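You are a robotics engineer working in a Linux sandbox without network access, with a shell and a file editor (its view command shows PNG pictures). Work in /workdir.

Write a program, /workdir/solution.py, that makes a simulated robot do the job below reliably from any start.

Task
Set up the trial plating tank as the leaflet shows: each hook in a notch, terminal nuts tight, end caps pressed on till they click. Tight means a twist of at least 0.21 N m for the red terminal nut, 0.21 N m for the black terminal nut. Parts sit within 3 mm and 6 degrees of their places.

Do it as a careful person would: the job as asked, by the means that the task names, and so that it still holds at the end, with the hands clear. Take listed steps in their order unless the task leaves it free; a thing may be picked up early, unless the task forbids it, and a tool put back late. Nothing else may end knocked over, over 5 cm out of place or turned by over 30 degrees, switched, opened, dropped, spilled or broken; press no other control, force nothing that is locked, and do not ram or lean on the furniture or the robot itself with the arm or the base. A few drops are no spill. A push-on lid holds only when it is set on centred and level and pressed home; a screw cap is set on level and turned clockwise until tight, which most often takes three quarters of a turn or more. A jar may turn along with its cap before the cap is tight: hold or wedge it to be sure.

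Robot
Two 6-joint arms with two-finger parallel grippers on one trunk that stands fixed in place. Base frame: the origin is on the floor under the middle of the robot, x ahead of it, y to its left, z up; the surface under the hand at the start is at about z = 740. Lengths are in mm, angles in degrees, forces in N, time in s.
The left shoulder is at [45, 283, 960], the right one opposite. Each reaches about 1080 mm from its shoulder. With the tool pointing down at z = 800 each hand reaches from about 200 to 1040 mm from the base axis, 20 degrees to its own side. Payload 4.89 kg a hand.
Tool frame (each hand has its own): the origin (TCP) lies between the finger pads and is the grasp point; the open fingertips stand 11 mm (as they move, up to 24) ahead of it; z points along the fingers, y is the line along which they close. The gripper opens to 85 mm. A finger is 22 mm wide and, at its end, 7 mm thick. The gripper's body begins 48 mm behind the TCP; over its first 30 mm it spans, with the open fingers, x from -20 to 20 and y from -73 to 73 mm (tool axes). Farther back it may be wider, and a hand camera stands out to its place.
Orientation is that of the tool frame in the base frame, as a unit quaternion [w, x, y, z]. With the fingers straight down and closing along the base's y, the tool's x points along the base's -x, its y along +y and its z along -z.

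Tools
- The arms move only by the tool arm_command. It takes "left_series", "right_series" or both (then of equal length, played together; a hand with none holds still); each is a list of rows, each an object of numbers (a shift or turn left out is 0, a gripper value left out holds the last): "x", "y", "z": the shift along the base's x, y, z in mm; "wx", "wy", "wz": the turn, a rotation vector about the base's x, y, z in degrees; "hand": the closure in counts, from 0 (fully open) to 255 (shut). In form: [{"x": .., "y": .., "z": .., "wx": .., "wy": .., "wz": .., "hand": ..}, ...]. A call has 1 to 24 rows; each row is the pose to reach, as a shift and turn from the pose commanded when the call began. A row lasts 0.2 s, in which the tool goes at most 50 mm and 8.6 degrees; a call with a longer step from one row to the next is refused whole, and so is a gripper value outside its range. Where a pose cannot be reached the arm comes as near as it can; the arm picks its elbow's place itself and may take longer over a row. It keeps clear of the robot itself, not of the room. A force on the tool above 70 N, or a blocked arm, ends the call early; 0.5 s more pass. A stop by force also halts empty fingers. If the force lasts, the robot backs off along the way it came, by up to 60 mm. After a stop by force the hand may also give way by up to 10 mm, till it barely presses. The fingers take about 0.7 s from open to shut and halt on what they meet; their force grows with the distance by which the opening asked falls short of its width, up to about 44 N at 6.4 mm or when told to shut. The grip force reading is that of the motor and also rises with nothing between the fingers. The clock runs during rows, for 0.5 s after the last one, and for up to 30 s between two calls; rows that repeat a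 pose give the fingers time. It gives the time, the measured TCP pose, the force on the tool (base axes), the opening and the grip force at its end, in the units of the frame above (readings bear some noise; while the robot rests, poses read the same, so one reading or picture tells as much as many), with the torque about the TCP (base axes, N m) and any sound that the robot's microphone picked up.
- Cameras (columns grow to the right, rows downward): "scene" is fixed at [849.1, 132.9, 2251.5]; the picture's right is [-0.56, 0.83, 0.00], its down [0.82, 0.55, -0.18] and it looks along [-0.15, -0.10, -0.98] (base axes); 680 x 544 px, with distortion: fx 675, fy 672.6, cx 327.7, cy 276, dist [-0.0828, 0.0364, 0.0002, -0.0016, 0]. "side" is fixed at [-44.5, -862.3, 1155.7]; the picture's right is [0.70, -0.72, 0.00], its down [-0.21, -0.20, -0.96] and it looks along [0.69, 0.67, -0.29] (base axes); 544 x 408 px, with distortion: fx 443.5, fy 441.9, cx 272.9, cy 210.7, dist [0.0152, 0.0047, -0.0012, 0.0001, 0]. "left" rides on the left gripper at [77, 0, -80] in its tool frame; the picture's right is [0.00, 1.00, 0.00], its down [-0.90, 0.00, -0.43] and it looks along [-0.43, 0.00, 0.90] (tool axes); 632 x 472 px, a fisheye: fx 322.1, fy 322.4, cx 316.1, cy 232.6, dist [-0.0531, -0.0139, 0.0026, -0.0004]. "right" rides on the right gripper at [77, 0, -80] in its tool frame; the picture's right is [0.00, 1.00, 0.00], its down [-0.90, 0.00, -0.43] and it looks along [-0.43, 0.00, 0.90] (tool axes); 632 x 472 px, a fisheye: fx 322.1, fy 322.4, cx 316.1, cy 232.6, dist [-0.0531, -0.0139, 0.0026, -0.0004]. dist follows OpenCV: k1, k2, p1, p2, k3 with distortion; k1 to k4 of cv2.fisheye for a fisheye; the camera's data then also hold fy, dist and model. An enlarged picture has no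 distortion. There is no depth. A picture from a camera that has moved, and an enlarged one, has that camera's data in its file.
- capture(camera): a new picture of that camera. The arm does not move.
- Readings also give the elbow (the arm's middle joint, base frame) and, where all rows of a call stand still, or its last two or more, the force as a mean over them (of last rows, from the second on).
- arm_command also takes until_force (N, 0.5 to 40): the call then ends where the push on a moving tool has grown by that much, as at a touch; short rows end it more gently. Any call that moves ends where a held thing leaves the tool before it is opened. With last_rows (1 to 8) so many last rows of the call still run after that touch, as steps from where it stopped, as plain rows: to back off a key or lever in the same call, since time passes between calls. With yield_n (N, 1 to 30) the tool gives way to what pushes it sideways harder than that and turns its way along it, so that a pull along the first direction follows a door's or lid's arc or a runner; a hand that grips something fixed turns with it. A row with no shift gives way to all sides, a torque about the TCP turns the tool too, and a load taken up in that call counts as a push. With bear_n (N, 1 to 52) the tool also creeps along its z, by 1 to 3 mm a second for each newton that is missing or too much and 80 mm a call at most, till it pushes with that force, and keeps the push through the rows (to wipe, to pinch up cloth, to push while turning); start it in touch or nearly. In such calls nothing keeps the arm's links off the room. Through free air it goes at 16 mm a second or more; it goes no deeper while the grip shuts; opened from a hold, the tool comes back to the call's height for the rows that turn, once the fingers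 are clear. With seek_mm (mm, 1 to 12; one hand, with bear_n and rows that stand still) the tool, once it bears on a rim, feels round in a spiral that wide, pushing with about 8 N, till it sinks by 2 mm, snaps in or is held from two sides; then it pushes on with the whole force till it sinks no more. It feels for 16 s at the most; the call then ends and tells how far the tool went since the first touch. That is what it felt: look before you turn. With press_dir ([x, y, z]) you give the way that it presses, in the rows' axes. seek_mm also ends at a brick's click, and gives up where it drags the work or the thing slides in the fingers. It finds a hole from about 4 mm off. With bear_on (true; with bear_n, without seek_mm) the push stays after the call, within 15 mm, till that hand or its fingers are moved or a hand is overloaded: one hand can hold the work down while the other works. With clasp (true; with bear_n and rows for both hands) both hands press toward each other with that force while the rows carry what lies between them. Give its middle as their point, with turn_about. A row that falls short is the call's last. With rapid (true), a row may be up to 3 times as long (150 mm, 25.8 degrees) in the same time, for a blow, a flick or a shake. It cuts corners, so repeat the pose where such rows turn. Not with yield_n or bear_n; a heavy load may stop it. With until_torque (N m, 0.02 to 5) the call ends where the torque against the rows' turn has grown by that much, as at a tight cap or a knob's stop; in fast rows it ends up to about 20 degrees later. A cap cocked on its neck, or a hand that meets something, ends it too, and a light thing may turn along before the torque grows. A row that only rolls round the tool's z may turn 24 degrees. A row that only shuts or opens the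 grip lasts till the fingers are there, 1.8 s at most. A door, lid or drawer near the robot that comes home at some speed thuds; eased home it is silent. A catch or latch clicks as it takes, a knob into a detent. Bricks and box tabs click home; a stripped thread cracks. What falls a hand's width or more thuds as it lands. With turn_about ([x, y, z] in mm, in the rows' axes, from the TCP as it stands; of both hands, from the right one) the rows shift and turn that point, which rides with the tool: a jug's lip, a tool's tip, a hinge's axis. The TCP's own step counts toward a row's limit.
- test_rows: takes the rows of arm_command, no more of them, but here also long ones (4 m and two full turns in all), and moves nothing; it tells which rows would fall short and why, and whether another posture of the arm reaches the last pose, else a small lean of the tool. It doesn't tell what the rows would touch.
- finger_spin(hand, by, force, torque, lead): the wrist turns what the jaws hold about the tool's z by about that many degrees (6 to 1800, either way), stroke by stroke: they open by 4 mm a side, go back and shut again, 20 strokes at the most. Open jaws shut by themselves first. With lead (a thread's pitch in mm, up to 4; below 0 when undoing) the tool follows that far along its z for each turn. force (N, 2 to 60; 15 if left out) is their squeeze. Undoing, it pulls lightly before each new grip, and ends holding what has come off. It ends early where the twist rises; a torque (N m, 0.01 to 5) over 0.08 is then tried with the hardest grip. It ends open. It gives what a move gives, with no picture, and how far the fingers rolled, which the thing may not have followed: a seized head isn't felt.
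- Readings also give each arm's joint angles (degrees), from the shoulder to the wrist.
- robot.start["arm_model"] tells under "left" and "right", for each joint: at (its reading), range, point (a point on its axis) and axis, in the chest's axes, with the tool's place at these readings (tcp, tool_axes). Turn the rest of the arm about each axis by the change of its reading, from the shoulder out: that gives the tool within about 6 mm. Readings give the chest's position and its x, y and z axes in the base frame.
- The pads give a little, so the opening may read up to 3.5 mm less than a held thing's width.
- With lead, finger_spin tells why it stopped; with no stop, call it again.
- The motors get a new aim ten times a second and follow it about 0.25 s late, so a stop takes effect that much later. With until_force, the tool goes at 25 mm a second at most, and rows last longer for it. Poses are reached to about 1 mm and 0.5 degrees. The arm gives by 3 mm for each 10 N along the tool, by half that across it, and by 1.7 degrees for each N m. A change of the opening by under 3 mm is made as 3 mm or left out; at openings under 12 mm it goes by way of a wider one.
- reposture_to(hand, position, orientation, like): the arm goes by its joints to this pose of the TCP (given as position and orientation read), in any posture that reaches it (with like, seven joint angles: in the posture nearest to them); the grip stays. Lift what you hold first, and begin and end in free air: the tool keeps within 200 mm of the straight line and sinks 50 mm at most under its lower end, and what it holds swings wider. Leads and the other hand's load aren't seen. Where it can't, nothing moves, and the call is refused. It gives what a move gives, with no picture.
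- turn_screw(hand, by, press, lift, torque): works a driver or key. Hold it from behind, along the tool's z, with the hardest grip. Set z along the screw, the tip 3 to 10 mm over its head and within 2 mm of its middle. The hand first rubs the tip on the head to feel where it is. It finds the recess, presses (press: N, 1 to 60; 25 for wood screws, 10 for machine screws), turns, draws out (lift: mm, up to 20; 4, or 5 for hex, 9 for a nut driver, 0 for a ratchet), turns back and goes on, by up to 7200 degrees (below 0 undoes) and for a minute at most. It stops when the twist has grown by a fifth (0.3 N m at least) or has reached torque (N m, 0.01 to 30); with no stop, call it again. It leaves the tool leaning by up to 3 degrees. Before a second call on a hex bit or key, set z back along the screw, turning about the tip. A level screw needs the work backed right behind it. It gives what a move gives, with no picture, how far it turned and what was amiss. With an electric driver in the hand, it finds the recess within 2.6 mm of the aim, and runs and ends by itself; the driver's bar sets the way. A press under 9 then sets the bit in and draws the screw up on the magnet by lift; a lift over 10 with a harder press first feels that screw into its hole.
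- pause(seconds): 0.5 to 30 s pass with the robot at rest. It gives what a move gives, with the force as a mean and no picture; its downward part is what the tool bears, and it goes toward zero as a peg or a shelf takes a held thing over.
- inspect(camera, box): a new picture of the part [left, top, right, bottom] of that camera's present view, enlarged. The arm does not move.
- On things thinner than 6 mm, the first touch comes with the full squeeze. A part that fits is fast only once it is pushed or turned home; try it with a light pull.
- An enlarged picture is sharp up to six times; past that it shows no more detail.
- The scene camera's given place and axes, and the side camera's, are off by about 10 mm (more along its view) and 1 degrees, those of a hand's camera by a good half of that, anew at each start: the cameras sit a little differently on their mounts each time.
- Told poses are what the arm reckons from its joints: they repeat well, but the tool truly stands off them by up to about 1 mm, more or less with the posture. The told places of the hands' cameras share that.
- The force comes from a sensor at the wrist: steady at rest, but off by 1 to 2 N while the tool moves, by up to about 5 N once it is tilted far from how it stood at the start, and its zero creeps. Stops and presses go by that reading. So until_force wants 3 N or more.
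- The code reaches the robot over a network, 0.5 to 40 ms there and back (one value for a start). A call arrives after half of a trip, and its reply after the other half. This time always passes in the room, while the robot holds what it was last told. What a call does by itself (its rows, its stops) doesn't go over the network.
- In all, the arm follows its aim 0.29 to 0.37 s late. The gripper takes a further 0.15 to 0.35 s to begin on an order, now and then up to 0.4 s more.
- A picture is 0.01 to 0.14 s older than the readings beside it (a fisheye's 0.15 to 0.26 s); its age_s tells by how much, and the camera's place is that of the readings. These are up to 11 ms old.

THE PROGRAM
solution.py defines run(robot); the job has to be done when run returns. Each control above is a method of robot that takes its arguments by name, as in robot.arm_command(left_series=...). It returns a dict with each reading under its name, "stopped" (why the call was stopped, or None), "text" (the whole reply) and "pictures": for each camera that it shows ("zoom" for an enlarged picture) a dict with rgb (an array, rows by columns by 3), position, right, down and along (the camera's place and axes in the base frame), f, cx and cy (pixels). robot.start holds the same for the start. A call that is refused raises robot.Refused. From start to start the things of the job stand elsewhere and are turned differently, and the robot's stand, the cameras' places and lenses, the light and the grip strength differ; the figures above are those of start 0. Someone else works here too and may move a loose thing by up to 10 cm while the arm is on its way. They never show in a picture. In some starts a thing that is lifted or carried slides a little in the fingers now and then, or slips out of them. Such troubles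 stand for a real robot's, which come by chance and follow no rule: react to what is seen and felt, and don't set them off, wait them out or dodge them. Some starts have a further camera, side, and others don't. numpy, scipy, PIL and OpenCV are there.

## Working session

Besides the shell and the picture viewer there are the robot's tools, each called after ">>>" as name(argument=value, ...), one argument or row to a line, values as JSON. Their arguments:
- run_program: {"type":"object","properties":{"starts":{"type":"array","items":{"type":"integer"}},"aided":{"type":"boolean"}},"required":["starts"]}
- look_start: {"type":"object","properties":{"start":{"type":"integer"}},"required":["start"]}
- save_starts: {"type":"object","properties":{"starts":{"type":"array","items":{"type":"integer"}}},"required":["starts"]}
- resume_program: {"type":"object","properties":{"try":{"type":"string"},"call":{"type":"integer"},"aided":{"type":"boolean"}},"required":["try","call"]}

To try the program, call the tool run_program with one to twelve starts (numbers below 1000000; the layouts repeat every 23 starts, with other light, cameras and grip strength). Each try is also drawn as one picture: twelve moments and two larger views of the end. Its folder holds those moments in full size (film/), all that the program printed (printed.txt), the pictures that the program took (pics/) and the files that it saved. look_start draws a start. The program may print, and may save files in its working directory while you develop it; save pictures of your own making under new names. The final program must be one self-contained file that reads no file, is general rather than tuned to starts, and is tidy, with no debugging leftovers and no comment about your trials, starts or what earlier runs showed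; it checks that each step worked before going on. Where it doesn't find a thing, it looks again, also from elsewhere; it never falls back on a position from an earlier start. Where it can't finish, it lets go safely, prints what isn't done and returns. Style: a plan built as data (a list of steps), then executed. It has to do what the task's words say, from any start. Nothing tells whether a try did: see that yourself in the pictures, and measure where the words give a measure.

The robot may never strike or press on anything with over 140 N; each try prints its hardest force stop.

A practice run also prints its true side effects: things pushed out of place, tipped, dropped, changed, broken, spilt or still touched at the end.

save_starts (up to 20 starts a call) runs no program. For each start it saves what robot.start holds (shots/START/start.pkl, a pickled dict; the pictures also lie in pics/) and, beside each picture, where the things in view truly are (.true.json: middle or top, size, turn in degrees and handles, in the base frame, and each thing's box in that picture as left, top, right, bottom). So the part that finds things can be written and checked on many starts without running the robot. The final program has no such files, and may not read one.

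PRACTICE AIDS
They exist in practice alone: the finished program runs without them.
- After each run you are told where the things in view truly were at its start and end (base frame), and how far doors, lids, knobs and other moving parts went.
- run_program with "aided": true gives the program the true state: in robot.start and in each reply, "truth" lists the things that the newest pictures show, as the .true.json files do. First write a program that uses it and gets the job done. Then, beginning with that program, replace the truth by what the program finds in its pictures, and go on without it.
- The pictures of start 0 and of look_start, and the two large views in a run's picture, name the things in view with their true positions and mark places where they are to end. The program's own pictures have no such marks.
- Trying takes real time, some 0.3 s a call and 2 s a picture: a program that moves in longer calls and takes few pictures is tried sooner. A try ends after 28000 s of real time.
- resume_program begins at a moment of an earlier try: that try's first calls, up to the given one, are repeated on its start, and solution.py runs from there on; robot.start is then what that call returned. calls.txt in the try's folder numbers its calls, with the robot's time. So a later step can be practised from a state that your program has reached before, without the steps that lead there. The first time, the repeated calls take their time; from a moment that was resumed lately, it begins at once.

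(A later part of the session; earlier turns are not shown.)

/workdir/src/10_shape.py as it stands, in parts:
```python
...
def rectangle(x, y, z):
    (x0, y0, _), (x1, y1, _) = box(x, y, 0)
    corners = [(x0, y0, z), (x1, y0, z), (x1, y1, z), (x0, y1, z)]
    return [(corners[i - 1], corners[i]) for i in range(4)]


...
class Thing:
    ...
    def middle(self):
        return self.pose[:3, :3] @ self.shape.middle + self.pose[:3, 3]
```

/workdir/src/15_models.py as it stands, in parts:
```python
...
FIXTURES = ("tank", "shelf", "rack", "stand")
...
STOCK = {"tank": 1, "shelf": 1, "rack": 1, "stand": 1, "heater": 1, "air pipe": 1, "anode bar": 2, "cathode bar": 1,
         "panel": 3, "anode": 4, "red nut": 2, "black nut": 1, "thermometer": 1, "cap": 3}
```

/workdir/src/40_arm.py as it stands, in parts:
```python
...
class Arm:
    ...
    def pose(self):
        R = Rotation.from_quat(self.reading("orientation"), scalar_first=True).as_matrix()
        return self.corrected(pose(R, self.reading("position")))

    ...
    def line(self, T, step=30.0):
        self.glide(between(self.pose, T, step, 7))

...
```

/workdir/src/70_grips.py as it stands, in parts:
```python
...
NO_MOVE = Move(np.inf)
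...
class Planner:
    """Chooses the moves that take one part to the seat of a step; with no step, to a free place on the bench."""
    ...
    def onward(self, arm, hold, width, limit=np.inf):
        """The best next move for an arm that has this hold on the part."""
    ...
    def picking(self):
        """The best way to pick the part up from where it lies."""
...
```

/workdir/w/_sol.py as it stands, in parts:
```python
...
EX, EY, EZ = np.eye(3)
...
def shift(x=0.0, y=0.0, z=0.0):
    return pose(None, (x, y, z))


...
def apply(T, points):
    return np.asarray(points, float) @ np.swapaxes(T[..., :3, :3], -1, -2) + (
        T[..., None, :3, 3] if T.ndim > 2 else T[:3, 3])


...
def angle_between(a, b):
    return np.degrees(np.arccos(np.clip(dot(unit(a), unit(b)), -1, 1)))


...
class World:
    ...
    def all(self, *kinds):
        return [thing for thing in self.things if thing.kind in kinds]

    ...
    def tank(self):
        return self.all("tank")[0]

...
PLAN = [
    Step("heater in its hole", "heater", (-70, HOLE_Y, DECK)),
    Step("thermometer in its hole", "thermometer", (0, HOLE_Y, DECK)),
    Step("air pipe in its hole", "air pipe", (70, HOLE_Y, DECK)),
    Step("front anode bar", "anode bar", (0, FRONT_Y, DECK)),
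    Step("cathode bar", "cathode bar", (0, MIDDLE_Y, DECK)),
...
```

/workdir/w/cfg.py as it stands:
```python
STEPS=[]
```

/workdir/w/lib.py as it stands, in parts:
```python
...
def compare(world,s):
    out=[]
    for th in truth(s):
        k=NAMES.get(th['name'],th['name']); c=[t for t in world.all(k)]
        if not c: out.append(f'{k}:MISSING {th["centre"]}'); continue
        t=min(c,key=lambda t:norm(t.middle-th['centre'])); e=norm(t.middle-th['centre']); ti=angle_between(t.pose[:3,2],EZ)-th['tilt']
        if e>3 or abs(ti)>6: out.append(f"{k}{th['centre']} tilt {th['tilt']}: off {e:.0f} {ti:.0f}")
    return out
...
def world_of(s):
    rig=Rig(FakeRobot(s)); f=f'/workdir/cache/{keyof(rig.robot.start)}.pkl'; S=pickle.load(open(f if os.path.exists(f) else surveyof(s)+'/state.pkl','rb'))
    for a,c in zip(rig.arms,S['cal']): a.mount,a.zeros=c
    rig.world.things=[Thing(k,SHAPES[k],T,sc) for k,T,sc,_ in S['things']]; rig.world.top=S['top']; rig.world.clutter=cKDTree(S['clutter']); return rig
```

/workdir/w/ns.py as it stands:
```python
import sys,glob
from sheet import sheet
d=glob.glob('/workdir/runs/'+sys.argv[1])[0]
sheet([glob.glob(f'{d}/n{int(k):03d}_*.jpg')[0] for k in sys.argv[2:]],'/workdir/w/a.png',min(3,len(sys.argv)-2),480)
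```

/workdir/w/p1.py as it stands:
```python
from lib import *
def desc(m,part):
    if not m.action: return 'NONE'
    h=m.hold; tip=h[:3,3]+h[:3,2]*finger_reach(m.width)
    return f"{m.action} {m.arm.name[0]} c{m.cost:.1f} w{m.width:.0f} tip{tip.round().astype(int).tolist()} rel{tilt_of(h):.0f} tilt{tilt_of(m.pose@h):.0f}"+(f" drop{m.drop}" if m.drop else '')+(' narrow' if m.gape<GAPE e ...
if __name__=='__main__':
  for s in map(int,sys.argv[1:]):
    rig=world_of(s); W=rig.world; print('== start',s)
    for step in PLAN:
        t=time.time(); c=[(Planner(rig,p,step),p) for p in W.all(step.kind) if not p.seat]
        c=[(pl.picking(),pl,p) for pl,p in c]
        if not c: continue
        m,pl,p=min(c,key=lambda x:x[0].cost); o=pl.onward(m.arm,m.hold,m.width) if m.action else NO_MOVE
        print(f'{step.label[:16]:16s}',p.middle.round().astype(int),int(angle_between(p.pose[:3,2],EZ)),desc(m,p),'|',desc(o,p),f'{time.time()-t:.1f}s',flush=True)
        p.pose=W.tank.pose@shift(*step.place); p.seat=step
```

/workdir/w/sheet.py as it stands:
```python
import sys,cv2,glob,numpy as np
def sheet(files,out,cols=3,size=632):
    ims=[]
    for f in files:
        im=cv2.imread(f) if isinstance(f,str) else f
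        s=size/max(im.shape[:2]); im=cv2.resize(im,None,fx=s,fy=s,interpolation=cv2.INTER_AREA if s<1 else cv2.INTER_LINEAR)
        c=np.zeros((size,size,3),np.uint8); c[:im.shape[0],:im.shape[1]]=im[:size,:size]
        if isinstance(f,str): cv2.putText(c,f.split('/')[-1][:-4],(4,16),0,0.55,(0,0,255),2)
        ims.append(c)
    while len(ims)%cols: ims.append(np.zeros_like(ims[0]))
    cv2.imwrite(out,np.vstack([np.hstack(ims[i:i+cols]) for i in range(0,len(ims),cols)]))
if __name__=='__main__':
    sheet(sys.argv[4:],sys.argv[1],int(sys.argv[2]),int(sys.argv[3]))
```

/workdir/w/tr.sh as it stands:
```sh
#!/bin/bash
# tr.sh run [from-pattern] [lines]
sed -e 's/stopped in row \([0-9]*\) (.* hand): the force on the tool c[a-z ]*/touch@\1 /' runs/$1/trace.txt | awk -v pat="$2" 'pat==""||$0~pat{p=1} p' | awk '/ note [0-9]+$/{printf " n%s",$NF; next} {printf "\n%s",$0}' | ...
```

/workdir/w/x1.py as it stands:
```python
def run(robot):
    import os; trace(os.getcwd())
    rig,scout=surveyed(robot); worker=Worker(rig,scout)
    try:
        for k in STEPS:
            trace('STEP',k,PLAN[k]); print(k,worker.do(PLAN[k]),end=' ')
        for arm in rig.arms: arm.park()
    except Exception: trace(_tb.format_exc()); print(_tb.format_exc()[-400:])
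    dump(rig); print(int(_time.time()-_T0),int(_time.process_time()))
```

```bash
cd /workdir && export OMP_NUM_THREADS=1 OPENBLAS_NUM_THREADS=1
cat > w/p4.py <<'E'
from p1 import *
for s in map(int,sys.argv[1:]):
    rig=world_of(s); W=rig.world; out=[]; t=time.time(); code=''
    for n,step in enumerate(PLAN):
        c=[(Planner(rig,p,step),p) for p in W.all(step.kind) if not p.seat]
        c=[(pl.picking(),pl,p) for pl,p in c]
        if not c: code+='?'; continue
        m,pl,p=min(c,key=lambda x:x[0].cost); o=pl.onward(m.arm,m.hold,m.width) if m.action else NO_MOVE
        code+=o.action[0] if o.action else 'X'
        if not o.action or m.cost>8: out.append(f'{n}:{p.kind}{p.middle.round().astype(int).tolist()}{"" if not o.action else round(m.cost)}')
        p.pose=W.tank.pose@shift(*step.place); p.seat=step
    print(s,code,f'{time.time()-t:.0f}s',compare(W,s),' '.join(out),flush=True)
E
(python3 w/p4.py 0 2 4 6 8 10 12 14 16 18 20 22 > w/o1.txt &  python3 w/p4.py 1 3 5 7 9 11 13 15 17 19 21 > w/o2.txt; wait); sort -n w/o1.txt w/o2.txt
```

```text
0 spssssssssssppsppXX 26s ['anode bar[657.0, 115.0, 761.0] tilt 0: off 166 0', 'anode[704.0, -585.0, 745.0] tilt 78: off 481 -78', 'anode[797.0, -400.0, 750.0] tilt 73: off 333 -73', 'cathode bar[651.0, 382.0, 747.0] tilt 0: off 456 0', 'panel[486.0, -242.0, 744.0] tilt 77: off 232 -77', 'panel[742.0, -289.0, 752.0] tilt 76: off 238 -76', 'panel[477.0, -428.0, 744.0] tilt 77: off 407 -77', 'anode bar[654.0, 157.0, 761.0] tilt 0: off 199 0', 'anode[615.0, -500.0, 745.0] tilt 78: off 395 -78', 'anode[736.0, -419.0, 753.0] tilt 78: off 326 -78', 'heater[714.0, 291.0, 820.0] tilt 0: off 469 0', 'thermometer[725.0, 228.0, 757.0] tilt 91: off 411 -91', 'air pipe[656.0, 287.0, 817.0] tilt 0: off 442 0', 'red nut[605.0, -284.0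, 751.0] tilt 0: off 280 0', 'cap[414.0, -170.0, 749.0] tilt 0: off 218 0'] 17:anode[737, -419, 753] 18:anode[797, -400, 750]
1 spssssssrssrssppXXX 32s ['anode bar[661.0, 22.0, 761.0] tilt 0: off 229 0', 'anode[768.0, -178.0, 745.0] tilt 78: off 149 -78', 'anode[507.0, -483.0, 745.0] tilt 78: off 283 -78', 'cathode bar[649.0, 105.0, 761.0] tilt 0: off 307 0', 'panel[467.0, -106.0, 761.0] tilt 101: off 148 -101', 'panel[745.0, -472.0, 750.0] tilt 72: off 289 -72', 'panel[522.0, -407.0, 752.0] tilt 90: off 199 -90', 'anode bar[655.0, 64.0, 761.0] tilt 0: off 267 0', 'anode[764.0, -362.0, 779.0] tilt 41: off 191 -41', 'anode[699.0, -401.0, 750.0] tilt 73: off 204 -73', 'heater[624.0, 236.0, 820.0] tilt 0: off 357 0', 'thermometer[716.0, 343.0, 762.0] tilt 96: off 528 -96', 'air pipe[567.0, 226.0, 817.0] tilt 0: off 495 0', 'red nut[442.0, -287.0, 751.0] tilt 0: off 167 0', 'cap[397.0, -133.0, 749.0] tilt 0: off 221 0'] 16:anode[768, -178, 744] 17:anode[700, -401, 750] 18:anode[765, -361, 778]
2 sssssssrssssppXsprX 25s ['anode bar[632.0, 137.0, 761.0] tilt 0: off 242 0', 'anode[822.0, -252.0, 787.0] tilt 28: off 196 -28', 'anode[879.0, -381.0, 752.0] tilt 90: off 336 -90', 'cathode bar[624.0, 221.0, 761.0] tilt 0: off 315 0', 'panel[553.0, -451.0, 744.0] tilt 77: off 337 -77', 'panel[663.0, -319.0, 747.0] tilt 82: off 201 -82', 'panel[875.0, -485.0, 744.0] tilt 77: off 431 -77', 'anode bar[637.0, 378.0, 747.0] tilt 0: off 471 0', 'anode[617.0, -416.0, 745.0] tilt 78: off 313 -78', 'anode[801.0, -414.0, 754.0] tilt 90: off 327 -90', 'heater[753.0, 300.0, 820.0] tilt 0: off 306 0', 'thermometer[637.0, 300.0, 808.0] tilt 0: off 390 0', 'air pipe[695.0, 300.0, 817.0] tilt 0: off 448 0', 'red nut[473.0, -111.0, 751.0] tilt 0: off 195 0', 'cap[423.0, -145.0, 749.0] tilt 0: off 257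 0'] 7:black nut[657, -396, 753]13 14:panel[663, -319, 745] 18:anode[801, -415, 752]
3 spsssXsssssrpppsprr 46s ['anode bar[720.0, 207.0, 761.0] tilt 0: off 218 0', 'anode[588.0, -171.0, 745.0] tilt 78: off 168 -78', 'anode[539.0, -198.0, 745.0] tilt 78: off 195 -78', 'cathode bar[721.0, 320.0, 747.0] tilt 0: off 348 0', 'panel[585.0, -415.0, 744.0] tilt 77: off 448 -77', 'panel[867.0, -409.0, 754.0] tilt 90: off 492 -90', 'panel[552.0, -304.0, 744.0] tilt 77: off 342 -77', 'anode bar[575.0, 267.0, 757.0] tilt 4: off 223 -4', 'anode[739.0, -466.0, 745.0] tilt 78: off 463 -78', 'anode[733.0, -399.0, 745.0] tilt 78: off 399 -78', 'heater[702.0, 398.0, 820.0] tilt 0: off 321 0', 'thermometer[765.0, 522.0, 796.0] tilt 180: off 431 -180', 'air pipe[645.0, 394.0, 817.0] tilt 0: off 271 0', 'red nut[389.0, -35.0, 751.0] tilt 0: off 340 0', 'cap[495.0, -64.0, 749.0] tilt 0: off 148 0'] 5:anode bar[720, 207, 762]
4 spssssssrssspppsspX 37s ['anode bar[572.0, 171.0, 758.0] tilt 4: off 218 -4', 'anode[483.0, -395.0, 745.0] tilt 78: off 362 -78', 'anode[830.0, -361.0, 745.0] tilt 78: off 355 -78', 'cathode bar[729.0, 289.0, 747.0] tilt 0: off 342 0', 'panel[506.0, -188.0, 744.0] tilt 77: off 188 -77', 'panel[529.0, -299.0, 744.0] tilt 77: off 261 -77', 'panel[420.0, -130.0, 754.0] tilt 90: off 229 -90', 'anode bar[702.0, 218.0, 761.0] tilt 0: off 254 0', 'anode[598.0, -361.0, 745.0] tilt 78: off 316 -78', 'anode[720.0, -237.0, 751.0] tilt 75: off 206 -75', 'heater[737.0, 366.0, 820.0] tilt 0: off 304 0', 'thermometer[858.0, 462.0, 796.0] tilt 180: off 487 -180', 'air pipe[679.0, 368.0, 817.0] tilt 0: off 448 0', 'red nut[527.0, 58.0, 753.0] tilt 90: off 244 -90', 'cap[564.0, -226.0, 749.0] tilt 0: off 174 0'] 8:red nut[526, 58, 754]10 18:anode[720, -237, 750]
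5 sssssssspsssppXsppX 25s ['anode bar[461.0, -3.0, 747.0] tilt 0: off 166 0', 'anode[800.0, -487.0, 745.0] tilt 78: off 415 -78', 'anode[724.0, -545.0, 745.0] tilt 78: off 450 -78', 'cathode bar[676.0, 218.0, 761.0] tilt 0: off 315 0', 'panel[382.0, -375.0, 744.0] tilt 77: off 340 -77', 'panel[598.0, -306.0, 747.0] tilt 82: off 195 -82', 'panel[810.0, -323.0, 744.0] tilt 77: off 298 -77', 'anode bar[673.0, 176.0, 761.0] tilt 0: off 269 0', 'anode[559.0, -372.0, 745.0] tilt 78: off 277 -78', 'anode[444.0, -260.0, 745.0] tilt 78: off 204 -78', 'heater[659.0, 329.0, 820.0] tilt 0: off 332 0', 'thermometer[776.0, 315.0, 750.0] tilt 82: off 397 -82', 'air pipe[602.0, 340.0, 817.0] tilt 0: off 490 0', 'red nut[463.0, -194.0, 751.0] tilt 0: off 159 0', 'cap[388.0, -177.0, 749.0] tilt 0: off 251 0'] 14:panel[597, -306, 746] 18:anode[559, -372, 745]
6 spssspsrsssXprXpprX 29s ['anode bar[851.0, 237.0, 761.0] tilt 0: off 234 0', 'anode[1048.0, -312.0, 745.0] tilt 78: off 370 -78', 'anode[650.0, -37.0, 745.0] tilt 78: off 132 -78', 'cathode bar[843.0, 320.0, 761.0] tilt 0: off 313 0', 'panel[970.0, -71.0, 744.0] tilt 77: off 193 -77', 'panel[1005.0, -412.0, 761.0] tilt 101: off 438 -101', 'panel[744.0, -191.0, 744.0] tilt 77: off 189 -77', 'anode bar[847.0, 279.0, 761.0] tilt 0: off 272 0', 'anode[769.0, -327.0, 745.0] tilt 78: off 328 -78', 'anode[939.0, -406.0, 798.0] tilt 1: off 407 -1', 'heater[916.0, 431.0, 820.0] tilt 0: off 331 0', 'thermometer[804.0, 475.0, 796.0] tilt 180: off 456 -180', 'air pipe[859.0, 420.0, 817.0] tilt 0: off 462 0', 'red nut[631.0, 84.0, 751.0] tilt 0: off 252 0', 'cap[671.0, -151.0, 749.0] tilt 0: off 194 0'] 11:cap[765, -155, 749] 14:panel[971, -70, 745] 18:anode[1048, -312, 746]
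7 ssssspssssrXpprprrX 27s ['anode bar[732.0, 72.0, 761.0] tilt 0: off 220 0', 'anode[766.0, -601.0, 745.0] tilt 78: off 452 -78', 'anode[707.0, -374.0, 750.0] tilt 73: off 232 -73', 'cathode bar[729.0, 156.0, 761.0] tilt 0: off 296 0', 'panel[532.0, -474.0, 744.0] tilt 77: off 357 -77', 'panel[564.0, -232.0, 744.0] tilt 77: off 179 -77', 'panel[876.0, -324.0, 744.0] tilt 77: off 234 -77', 'anode bar[731.0, 114.0, 761.0] tilt 0: off 257 0', 'anode[767.0, -422.0, 751.0] tilt 75: off 276 -75', 'anode[872.0, -476.0, 745.0] tilt 78: off 348 -78', 'heater[785.0, 249.0, 820.0] tilt 0: off 295 0', 'thermometer[673.0, 334.0, 750.0] tilt 82: off 476 -82', 'air pipe[729.0, 262.0, 817.0] tilt 0: off 455 0', 'red nut[485.0, -158.0, 751.0] tilt 0: off 240 0', 'cap[660.0, -303.0, 749.0] tilt 0: off 156 0'] 11:cap[696, -344, 750] 18:anode[872, -476, 744]
8 spsspsssssrrpppsppX 30s ['anode bar[685.0, 128.0, 761.0] tilt 0: off 242 0', 'anode[744.0, -199.0, 745.0] tilt 78: off 204 -78', 'anode[522.0, -436.0, 745.0] tilt 78: off 348 -78', 'cathode bar[798.0, 262.0, 747.0] tilt 180: off 433 -180', 'panel[728.0, -568.0, 744.0] tilt 77: off 496 -77', 'panel[789.0, -77.0, 744.0] tilt 77: off 267 -77', 'panel[433.0, -307.0, 744.0] tilt 77: off 227 -77', 'anode bar[644.0, 168.0, 761.0] tilt 0: off 262 0', 'anode[618.0, -471.0, 745.0] tilt 78: off 378 -78', 'anode[851.0, -379.0, 754.0] tilt 90: off 391 -90', 'heater[705.0, 339.0, 820.0] tilt 0: off 342 0', 'thermometer[432.0, 390.0, 796.0] tilt 180: off 502 -180', 'air pipe[648.0, 329.0, 817.0] tilt 0: off 466 0', 'red nut[621.0, -292.0, 751.0] tilt 0: off 174 0', 'cap[488.0, -238.0, 749.0] tilt 0: off 148 0'] 18:anode[743, -199, 743]
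9 spssspsssssrpprsppr 31s ['anode bar[631.0, 183.0, 761.0] tilt 0: off 224 0', 'anode[456.0, -191.0, 745.0] tilt 78: off 182 -78', 'anode[786.0, 5.0, 795.0] tilt 13: off 147 -13', 'cathode bar[696.0, 277.0, 761.0] tilt 5: off 326 -5', 'panel[673.0, -478.0, 744.0] tilt 77: off 420 -77', 'panel[432.0, -370.0, 744.0] tilt 77: off 349 -77', 'panel[449.0, -91.0, 744.0] tilt 77: off 170 -77', 'anode bar[631.0, 225.0, 761.0] tilt 0: off 261 0', 'anode[819.0, -287.0, 745.0] tilt 78: off 303 -78', 'anode[830.0, -406.0, 745.0] tilt 78: off 407 -78', 'heater[698.0, 377.0, 820.0] tilt 0: off 318 0', 'thermometer[781.0, 424.0, 754.0] tilt 87: off 447 -87', 'air pipe[640.0, 377.0, 817.0] tilt 0: off 462 0', 'red nut[375.0, -140.0, 751.0] tilt 0: off 219 0', 'cap[467.0, -4.0, 749.0] tilt 0: off 190 0'] 
10 ssssssssrssspsXsrpr 11s ['anode bar[764.0, 35.0, 761.0] tilt 0: off 234 0', 'anode[822.0, -599.0, 797.0] tilt 4: off 417 -4', 'anode[854.0, -391.0, 750.0] tilt 73: off 264 -73', 'cathode bar[837.0, 124.0, 761.0] tilt 6: off 372 -6', 'panel[791.0, -294.0, 744.0] tilt 77: off 189 -77', 'panel[727.0, -415.0, 747.0] tilt 82: off 273 -82', 'panel[919.0, -480.0, 744.0] tilt 77: off 404 -77', 'anode bar[764.0, 77.0, 761.0] tilt 0: off 263 0', 'anode[590.0, -481.0, 745.0] tilt 78: off 272 -78', 'anode[754.0, -460.0, 750.0] tilt 73: off 273 -73', 'heater[879.0, 222.0, 820.0] tilt 0: off 446 0', 'thermometer[913.0, 302.0, 750.0] tilt 82: off 477 -82', 'air pipe[821.0, 221.0, 817.0] tilt 0: off 306 0', 'red nut[888.0, -118.0, 751.0] tilt 0: off 195 0', 'cap[858.0, -222.0, 749.0] tilt 0: off 184 0'] 14:panel[790, -294, 744]
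11 spssssssssrXpXXsspr 14s ['anode bar[679.0, 68.0, 761.0] tilt 0: off 182 0', 'anode[701.0, -263.0, 745.0] tilt 78: off 118 -78', 'anode[525.0, -265.0, 745.0] tilt 78: off 169 -78', 'cathode bar[677.0, 152.0, 761.0] tilt 0: off 300 0', 'panel[752.0, -343.0, 750.0] tilt 72: off 226 -72', 'panel[654.0, -470.0, 744.0] tilt 77: off 353 -77', 'panel[875.0, -521.0, 744.0] tilt 77: off 420 -77', 'anode bar[678.0, 110.0, 761.0] tilt 0: off 217 0', 'anode[798.0, -546.0, 750.0] tilt 73: off 382 -73', 'anode[865.0, -393.0, 745.0] tilt 78: off 269 -78', 'heater[773.0, 277.0, 820.0] tilt 0: off 335 0', 'thermometer[664.0, 347.0, 750.0] tilt 82: off 379 -82', 'air pipe[715.0, 276.0, 817.0] tilt 0: off 307 0', 'red nut[476.0, -104.0, 751.0] tilt 0: off 362 0', 'cap[776.0, -271.0, 749.0] tilt 0: off 194 0'] 10:cap[496, -243, 748]11 11:cap[775, -271, 748] 13:panel[752, -343, 748] 14:panel[653, -470, 743]
12 sXssssssssssprXpXXX 23s ['anode bar[740.0, 181.0, 761.0] tilt 0: off 226 0', 'anode[794.0, -483.0, 745.0] tilt 78: off 513 -78', 'anode[787.0, -368.0, 753.0] tilt 78: off 407 -78', 'cathode bar[715.0, 272.0, 761.0] tilt 0: off 304 0', 'panel[692.0, -190.0, 744.0] tilt 77: off 242 -77', 'panel[832.0, -306.0, 759.0] tilt 83: off 400 -83', 'panel[559.0, -443.0, 744.0] tilt 77: off 478 -77', 'anode bar[739.0, 223.0, 761.0] tilt 0: off 246 0', 'anode[848.0, -212.0, 750.0] tilt 73: off 332 -73', 'anode[877.0, -439.0, 745.0] tilt 78: off 515 -78', 'heater[856.0, 369.0, 820.0] tilt 0: off 512 0', 'thermometer[899.0, 393.0, 808.0] tilt 5: off 584 -5', 'air pipe[799.0, 363.0, 817.0] tilt 0: off 531 0', 'red nut[855.0, -41.0, 751.0] tilt 0: off 453 0', 'cap[649.0, -265.0, 749.0] tilt 0: off 265 0'] 1:thermometer[898, 393, 806] 14:panel[833, -307, 759] 16:anode[795, -484, 743] 17:anode[788, -368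, 753] 18:anode[849, -211, 750]
13 spssssssrsrXprXssrr 22s ['anode bar[774.0, 38.0, 761.0] tilt 0: off 232 0', 'anode[875.0, -545.0, 748.0] tilt 83: off 365 -83', 'anode[569.0, -425.0, 745.0] tilt 78: off 255 -78', 'cathode bar[785.0, 121.0, 761.0] tilt 0: off 313 0', 'panel[663.0, -520.0, 744.0] tilt 77: off 311 -77', 'panel[507.0, -348.0, 761.0] tilt 101: off 248 -101', 'panel[862.0, -363.0, 744.0] tilt 77: off 220 -77', 'anode bar[779.0, 79.0, 761.0] tilt 0: off 269 0', 'anode[966.0, -572.0, 745.0] tilt 78: off 425 -78', 'anode[658.0, -393.0, 745.0] tilt 78: off 208 -78', 'heater[856.0, 224.0, 820.0] tilt 0: off 326 0', 'thermometer[709.0, 268.0, 755.0] tilt 77: off 456 -77', 'air pipe[798.0, 228.0, 817.0] tilt 0: off 468 0', 'red nut[589.0, -209.0, 751.0] tilt 0: off 169 0', 'cap[540.0, -343.0, 749.0] tilt 0: off 221 0'] 10:cap[627, -458, 749]11 11:cap[677, -320, 749] 14:panel[862, -364, 743]
14 spssspssssssprXsppr 38s ['anode bar[707.0, 179.0, 761.0] tilt 0: off 225 0', 'anode[680.0, -271.0, 748.0] tilt 83: off 223 -83', 'anode[529.0, -174.0, 745.0] tilt 78: off 167 -78', 'cathode bar[648.0, 428.0, 747.0] tilt 0: off 468 0', 'panel[898.0, -275.0, 744.0] tilt 77: off 301 -77', 'panel[808.0, -455.0, 744.0] tilt 77: off 402 -77', 'panel[600.0, -450.0, 744.0] tilt 77: off 386 -77', 'anode bar[706.0, 221.0, 761.0] tilt 0: off 263 0', 'anode[524.0, -383.0, 745.0] tilt 78: off 342 -78', 'anode[893.0, -369.0, 745.0] tilt 78: off 362 -78', 'heater[745.0, 335.0, 820.0] tilt 0: off 278 0', 'thermometer[906.0, 434.0, 796.0] tilt 180: off 464 -180', 'air pipe[687.0, 338.0, 817.0] tilt 0: off 430 0', 'red nut[501.0, -109.0, 751.0] tilt 0: off 196 0', 'cap[547.0, -112.0, 749.0] tilt 0: off 197 0'] 14:panel[898, -276, 744]
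15 spsspssssssssrXsspp 24s ['anode bar[503.0, 159.0, 747.0] tilt 0: off 228 0', 'anode[665.0, -373.0, 750.0] tilt 73: off 401 -73', 'anode[873.0, -355.0, 745.0] tilt 78: off 409 -78', 'cathode bar[684.0, 458.0, 747.0] tilt 0: off 407 0', 'panel[798.0, -278.0, 747.0] tilt 82: off 359 -82', 'panel[817.0, -137.0, 744.0] tilt 77: off 232 -77', 'panel[751.0, -211.0, 750.0] tilt 73: off 291 -73', 'anode bar[691.0, 255.0, 761.0] tilt 0: off 173 0', 'anode[496.0, -259.0, 745.0] tilt 78: off 329 -78', 'anode[842.0, -211.0, 793.0] tilt 18: off 258 -18', 'heater[767.0, 381.0, 820.0] tilt 0: off 414 0', 'thermometer[665.0, 306.0, 750.0] tilt 82: off 347 -82', 'air pipe[709.0, 385.0, 817.0] tilt 0: off 427 0', 'red nut[563.0, -116.0, 751.0] tilt 0: off 190 0', 'cap[625.0, -177.0, 749.0] tilt 0: off 287 0'] 14:panel[816, -138, 742]
16 spsspssrssssppXppXX 27s ['anode bar[504.0, 16.0, 747.0] tilt 0: off 173 0', 'anode[826.0, -219.0, 745.0] tilt 78: off 204 -78', 'anode[682.0, -457.0, 745.0] tilt 78: off 401 -78', 'cathode bar[589.0, 313.0, 747.0] tilt 180: off 371 -180', 'panel[852.0, -287.0, 744.0] tilt 77: off 282 -77', 'panel[720.0, -334.0, 806.0] tilt 0: off 252 0', 'panel[440.0, -347.0, 744.0] tilt 77: off 355 -77', 'anode bar[513.0, 195.0, 756.0] tilt 4: off 272 -4', 'anode[639.0, -318.0, 745.0] tilt 78: off 262 -78', 'anode[875.0, -424.0, 745.0] tilt 78: off 399 -78', 'heater[763.0, 404.0, 820.0] tilt 0: off 359 0', 'thermometer[584.0, 475.0, 796.0] tilt 180: off 534 -180', 'air pipe[707.0, 389.0, 817.0] tilt 0: off 488 0', 'red nut[422.0, -116.0, 751.0] tilt 0: off 242 0', 'cap[459.0, -206.0, 749.0] tilt 0: off 255 0'] 7:black nut[662, -389, 751]8 14:panel[720, -334, 806] 17:anode[826, -219, 744] 18:anode[639, -317, 744]
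17 spsssssssssssspppXX 31s ['anode bar[601.0, 222.0, 761.0] tilt 0: off 226 0', 'anode[420.0, -239.0, 745.0] tilt 78: off 276 -78', 'anode[494.0, -59.0, 795.0] tilt 12: off 81 -12', 'cathode bar[603.0, 305.0, 761.0] tilt 0: off 296 0', 'panel[791.0, -181.0, 796.0] tilt 8: off 245 -8', 'panel[752.0, 39.0, 794.0] tilt 15: off 156 -15', 'panel[575.0, -221.0, 750.0] tilt 72: off 207 -72', 'anode bar[602.0, 264.0, 761.0] tilt 0: off 263 0', 'anode[770.0, -102.0, 745.0] tilt 78: off 172 -78', 'anode[633.0, -348.0, 753.0] tilt 78: off 346 -78', 'heater[679.0, 430.0, 820.0] tilt 0: off 331 0', 'thermometer[692.0, 357.0, 750.0] tilt 82: off 335 -82', 'air pipe[622.0, 441.0, 817.0] tilt 0: off 488 0', 'red nut[382.0, -96.0, 751.0] tilt 0: off 214 0', 'cap[410.0, 76.0, 749.0] tilt 0: off 208 0'] 17:anode[770, -102, 745] 18:anode[633, -347, 752]
18 ssssssssrsssppXsprp 27s ['anode bar[663.0, 118.0, 761.0] tilt 0: off 233 0', 'anode[630.0, -436.0, 748.0] tilt 83: off 320 -83', 'anode[764.0, -549.0, 745.0] tilt 78: off 437 -78', 'cathode bar[651.0, 202.0, 761.0] tilt 0: off 308 0', 'panel[449.0, -198.0, 744.0] tilt 77: off 220 -77', 'panel[624.0, -353.0, 747.0] tilt 82: off 223 -82', 'panel[732.0, -375.0, 750.0] tilt 72: off 256 -72', 'anode bar[657.0, 160.0, 761.0] tilt 0: off 271 0', 'anode[771.0, -281.0, 745.0] tilt 78: off 191 -78', 'anode[551.0, -413.0, 759.0] tilt 64: off 297 -64', 'heater[705.0, 305.0, 820.0] tilt 0: off 322 0', 'thermometer[678.0, 406.0, 750.0] tilt 82: off 500 -82', 'air pipe[647.0, 304.0, 817.0] tilt 0: off 470 0', 'red nut[522.0, -119.0, 751.0] tilt 0: off 179 0', 'cap[503.0, -250.0, 749.0] tilt 0: off 201 0'] 14:panel[625, -353, 747]
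19 ssssssssssssppsrrpX 29s ['anode bar[787.0, 71.0, 761.0] tilt 0: off 195 0', 'anode[851.0, -171.0, 745.0] tilt 78: off 200 -78', 'anode[880.0, -615.0, 745.0] tilt 78: off 539 -78', 'cathode bar[775.0, 172.0, 761.0] tilt 0: off 294 0', 'panel[511.0, -341.0, 744.0] tilt 77: off 305 -77', 'panel[666.0, -530.0, 744.0] tilt 77: off 460 -77', 'panel[559.0, -448.0, 744.0] tilt 77: off 398 -77', 'anode bar[774.0, 130.0, 761.0] tilt 0: off 221 0', 'anode[692.0, -232.0, 745.0] tilt 78: off 136 -78', 'anode[821.0, -585.0, 763.0] tilt 87: off 488 -87', 'heater[804.0, 256.0, 820.0] tilt 0: off 452 0', 'thermometer[573.0, 248.0, 750.0] tilt 82: off 426 -82', 'air pipe[751.0, 279.0, 817.0] tilt 0: off 477 0', 'red nut[680.0, -376.0, 751.0] tilt 0: off 354 0', 'cap[694.0, -327.0, 749.0] tilt 0: off 238 0'] 18:anode[692, -232, 745]
20 sssssssssssXpsXsppX 18s ['anode bar[458.0, 209.0, 747.0] tilt 0: off 249 0', 'anode[803.0, -343.0, 745.0] tilt 78: off 362 -78', 'anode[751.0, -395.0, 794.0] tilt 15: off 387 -15', 'cathode bar[648.0, 303.0, 761.0] tilt 0: off 308 0', 'panel[580.0, -184.0, 750.0] tilt 86: off 164 -86', 'panel[470.0, -267.0, 744.0] tilt 77: off 277 -77', 'panel[689.0, -351.0, 752.0] tilt 77: off 328 -77', 'anode bar[647.0, 261.0, 761.0] tilt 0: off 266 0', 'anode[779.0, -87.0, 745.0] tilt 78: off 160 -78', 'anode[589.0, -277.0, 750.0] tilt 75: off 267 -75', 'heater[680.0, 393.0, 820.0] tilt 0: off 305 0', 'thermometer[686.0, 504.0, 757.0] tilt 91: off 489 -91', 'air pipe[622.0, 395.0, 817.0] tilt 0: off 454 0', 'red nut[464.0, 28.0, 751.0] tilt 0: off 213 0', 'cap[564.0, -183.0, 749.0] tilt 0: off 160 0'] 11:cap[563, -183, 750] 14:panel[689, -352, 753] 18:anode[780, -87, 746]
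21 s?sssssssssrpppsspp 62s ['anode bar[567.0, 239.0, 761.0] tilt 0: off 239 0', 'anode[431.0, 0.0, 745.0] tilt 78: off 155 -78', 'anode[556.0, -320.0, 752.0] tilt 90: off 316 -90', 'cathode bar[576.0, 323.0, 761.0] tilt 0: off 315 0', 'panel[745.0, -300.0, 795.0] tilt 11: off 302 -11', 'panel[398.0, -283.0, 744.0] tilt 77: off 342 -77', 'panel[452.0, -365.0, 744.0] tilt 77: off 381 -77', 'anode bar[572.0, 281.0, 761.0] tilt 0: off 277 0', 'anode[799.0, -208.0, 745.0] tilt 78: off 256 -78', 'anode[656.0, -415.0, 745.0] tilt 78: off 416 -78', 'heater[667.0, 438.0, 820.0] tilt 0: off 335 0', 'thermometer:MISSING [745.0, 571.0, 796.0]', 'air pipe[610.0, 430.0, 817.0] tilt 0: off 476 0', 'red nut[414.0, 114.0, 751.0] tilt 0: off 293 0', 'cap[487.0, -84.0, 749.0] tilt 0: off 187 0'] 
22 ssssssssXsssppXsppX 25s ['anode bar[590.0, 118.0, 761.0] tilt 0: off 238 0', 'anode[440.0, -119.0, 745.0] tilt 78: off 141 -78', 'anode[772.0, -473.0, 749.0] tilt 80: off 370 -80', 'cathode bar[664.0, 213.0, 761.0] tilt 0: off 328 0', 'panel[557.0, -293.0, 744.0] tilt 77: off 171 -77', 'panel[503.0, -225.0, 744.0] tilt 77: off 150 -77', 'panel[844.0, -327.0, 744.0] tilt 77: off 308 -77', 'anode bar[589.0, 160.0, 761.0] tilt 0: off 275 0', 'anode[733.0, -369.0, 748.0] tilt 83: off 262 -83', 'anode[475.0, -364.0, 745.0] tilt 78: off 260 -78', 'heater[716.0, 340.0, 820.0] tilt 0: off 361 0', 'thermometer[561.0, 309.0, 808.0] tilt 2: off 426 -2', 'air pipe[660.0, 325.0, 817.0] tilt 0: off 488 0', 'red nut[784.0, -133.0, 751.0] tilt 0: off 203 0', 'cap[432.0, -65.0, 749.0] tilt 0: off 207 0'] 8:red nut[784, -133, 751] 14:panel[844, -327, 743] 18:anode[733, -369, 747]
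```

```bash
cd /workdir && export OMP_NUM_THREADS=1 OPENBLAS_NUM_THREADS=1 && sed -i 's/,compare(W,s),/,/' w/p4.py && cat > w/p5.py <<'E'
from p1 import *
def topview(W,hot,x=(500,1100),y=(-660,120),s=0.62,title=''):
    im=np.full((int((x[1]-x[0])*s),int((y[1]-y[0])*s),3),255,np.uint8); P=lambda X:(np.stack([y[1]-X[...,1],x[1]-X[...,0]],-1)*s*16).astype(int)
    for t in W.things:
        c=(0,0,255) if t in hot else (120,120,120)
        for l in t.shape.lines: p=P(apply(t.pose,l)); cv2.line(im,tuple(p[0]),tuple(p[1]),c,1,cv2.LINE_AA,4)
        if t.kind=='tank':
            for l in rectangle(124.5,(-104.3,99),0): p=P(apply(t.pose,l)); cv2.line(im,tuple(p[0]),tuple(p[1]),(200,100,0),1,cv2.LINE_AA,4)
        if not len(t.shape.lines):
            for p in P(apply(t.pose,t.shape.points)): cv2.circle(im,tuple(p),10,c,-1,cv2.LINE_AA,4)
        if t in hot: cv2.putText(im,'%d'%angle_between(t.pose[:3,2],EZ)+('u' if t.pose[2,1]>0.5 else 'd' if t.pose[2,1]<-0.5 else ''),tuple(P(t.middle)//16+(8,-8)),0,0.45,(0,120,0),1)
    cv2.putText(im,title,(5,18),0,0.6,(0,0,0),2); cv2.rectangle(im,(0,0),im.shape[1::-1],(0,0,0),1); return im
if __name__=='__main__':
  for s in map(int,sys.argv[1:]):
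    rig=world_of(s); W=rig.world
    while True:
        left=[p for p in W.things if p.kind in STOCK and p.kind not in FIXTURES]
        gone=0
        for p in left:
            if Planner(rig,p,None).picking().action: W.things.remove(p); gone+=1
        if not gone: break
    print(s,[(p.kind,p.middle.round().astype(int).tolist()) for p in left],flush=True)
    c=W.tank.middle; cv2.imwrite(f'w/tv{s:02d}.png',topview(W,left,(c[0]-170,c[0]+350),(c[1]-560,c[1]+200),title=str(s))) if left else None
E
rm -f w/tv*.png; (python3 w/p5.py 0 2 4 6 8 10 12 14 16 18 20 22 > w/o1.txt &  python3 w/p5.py 1 3 5 7 9 11 13 15 17 19 21 > w/o2.txt; wait); sort -n w/o1.txt w/o2.txt; python3 - <<'E'
import cv2,glob,numpy as np
ims=[cv2.resize(cv2.imread(f),(470,322)) for f in sorted(glob.glob('/workdir/w/tv*.png'))]
while len(ims)%4: ims.append(ims[0]*0)
cv2.imwrite('/workdir/w/a.png',np.vstack([np.hstack(ims[i:i+4]) for i in range(0,len(ims),4)]))
E
```

```text
0 [('anode', [737, -419, 753]), ('anode', [797, -400, 750])]
1 [('anode', [768, -178, 744]), ('anode', [700, -401, 750]), ('anode', [765, -361, 778])]
2 [('panel', [663, -319, 745]), ('anode', [801, -415, 752])]
3 [('anode bar', [720, 207, 762])]
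4 [('anode', [720, -237, 750])]
5 [('panel', [597, -306, 746]), ('anode', [559, -372, 745])]
6 [('anode bar', [851, 237, 762]), ('anode', [1048, -312, 746]), ('panel', [971, -70, 745])]
7 [('anode', [872, -476, 744])]
8 [('anode', [743, -199, 743])]
9 []
10 [('panel', [790, -294, 744])]
11 [('panel', [752, -343, 748]), ('panel', [653, -470, 743]), ('cap', [775, -271, 748])]
12 [('anode', [795, -484, 743]), ('anode', [788, -368, 753]), ('thermometer', [898, 393, 806]), ('panel', [833, -307, 759]), ('anode', [849, -211, 750])]
13 [('panel', [862, -364, 743])]
14 [('panel', [898, -276, 744])]
15 [('panel', [816, -138, 742]), ('panel', [750, -211, 749])]
16 [('panel', [720, -334, 806]), ('anode', [826, -219, 744]), ('anode', [639, -317, 744])]
17 [('anode', [770, -102, 745]), ('anode', [633, -347, 752])]
18 [('panel', [625, -353, 747])]
19 [('anode', [692, -232, 745])]
20 [('anode', [780, -87, 746])]
21 []
22 [('panel', [844, -327, 743]), ('anode', [733, -369, 747]), ('red nut', [784, -133, 751])]
```

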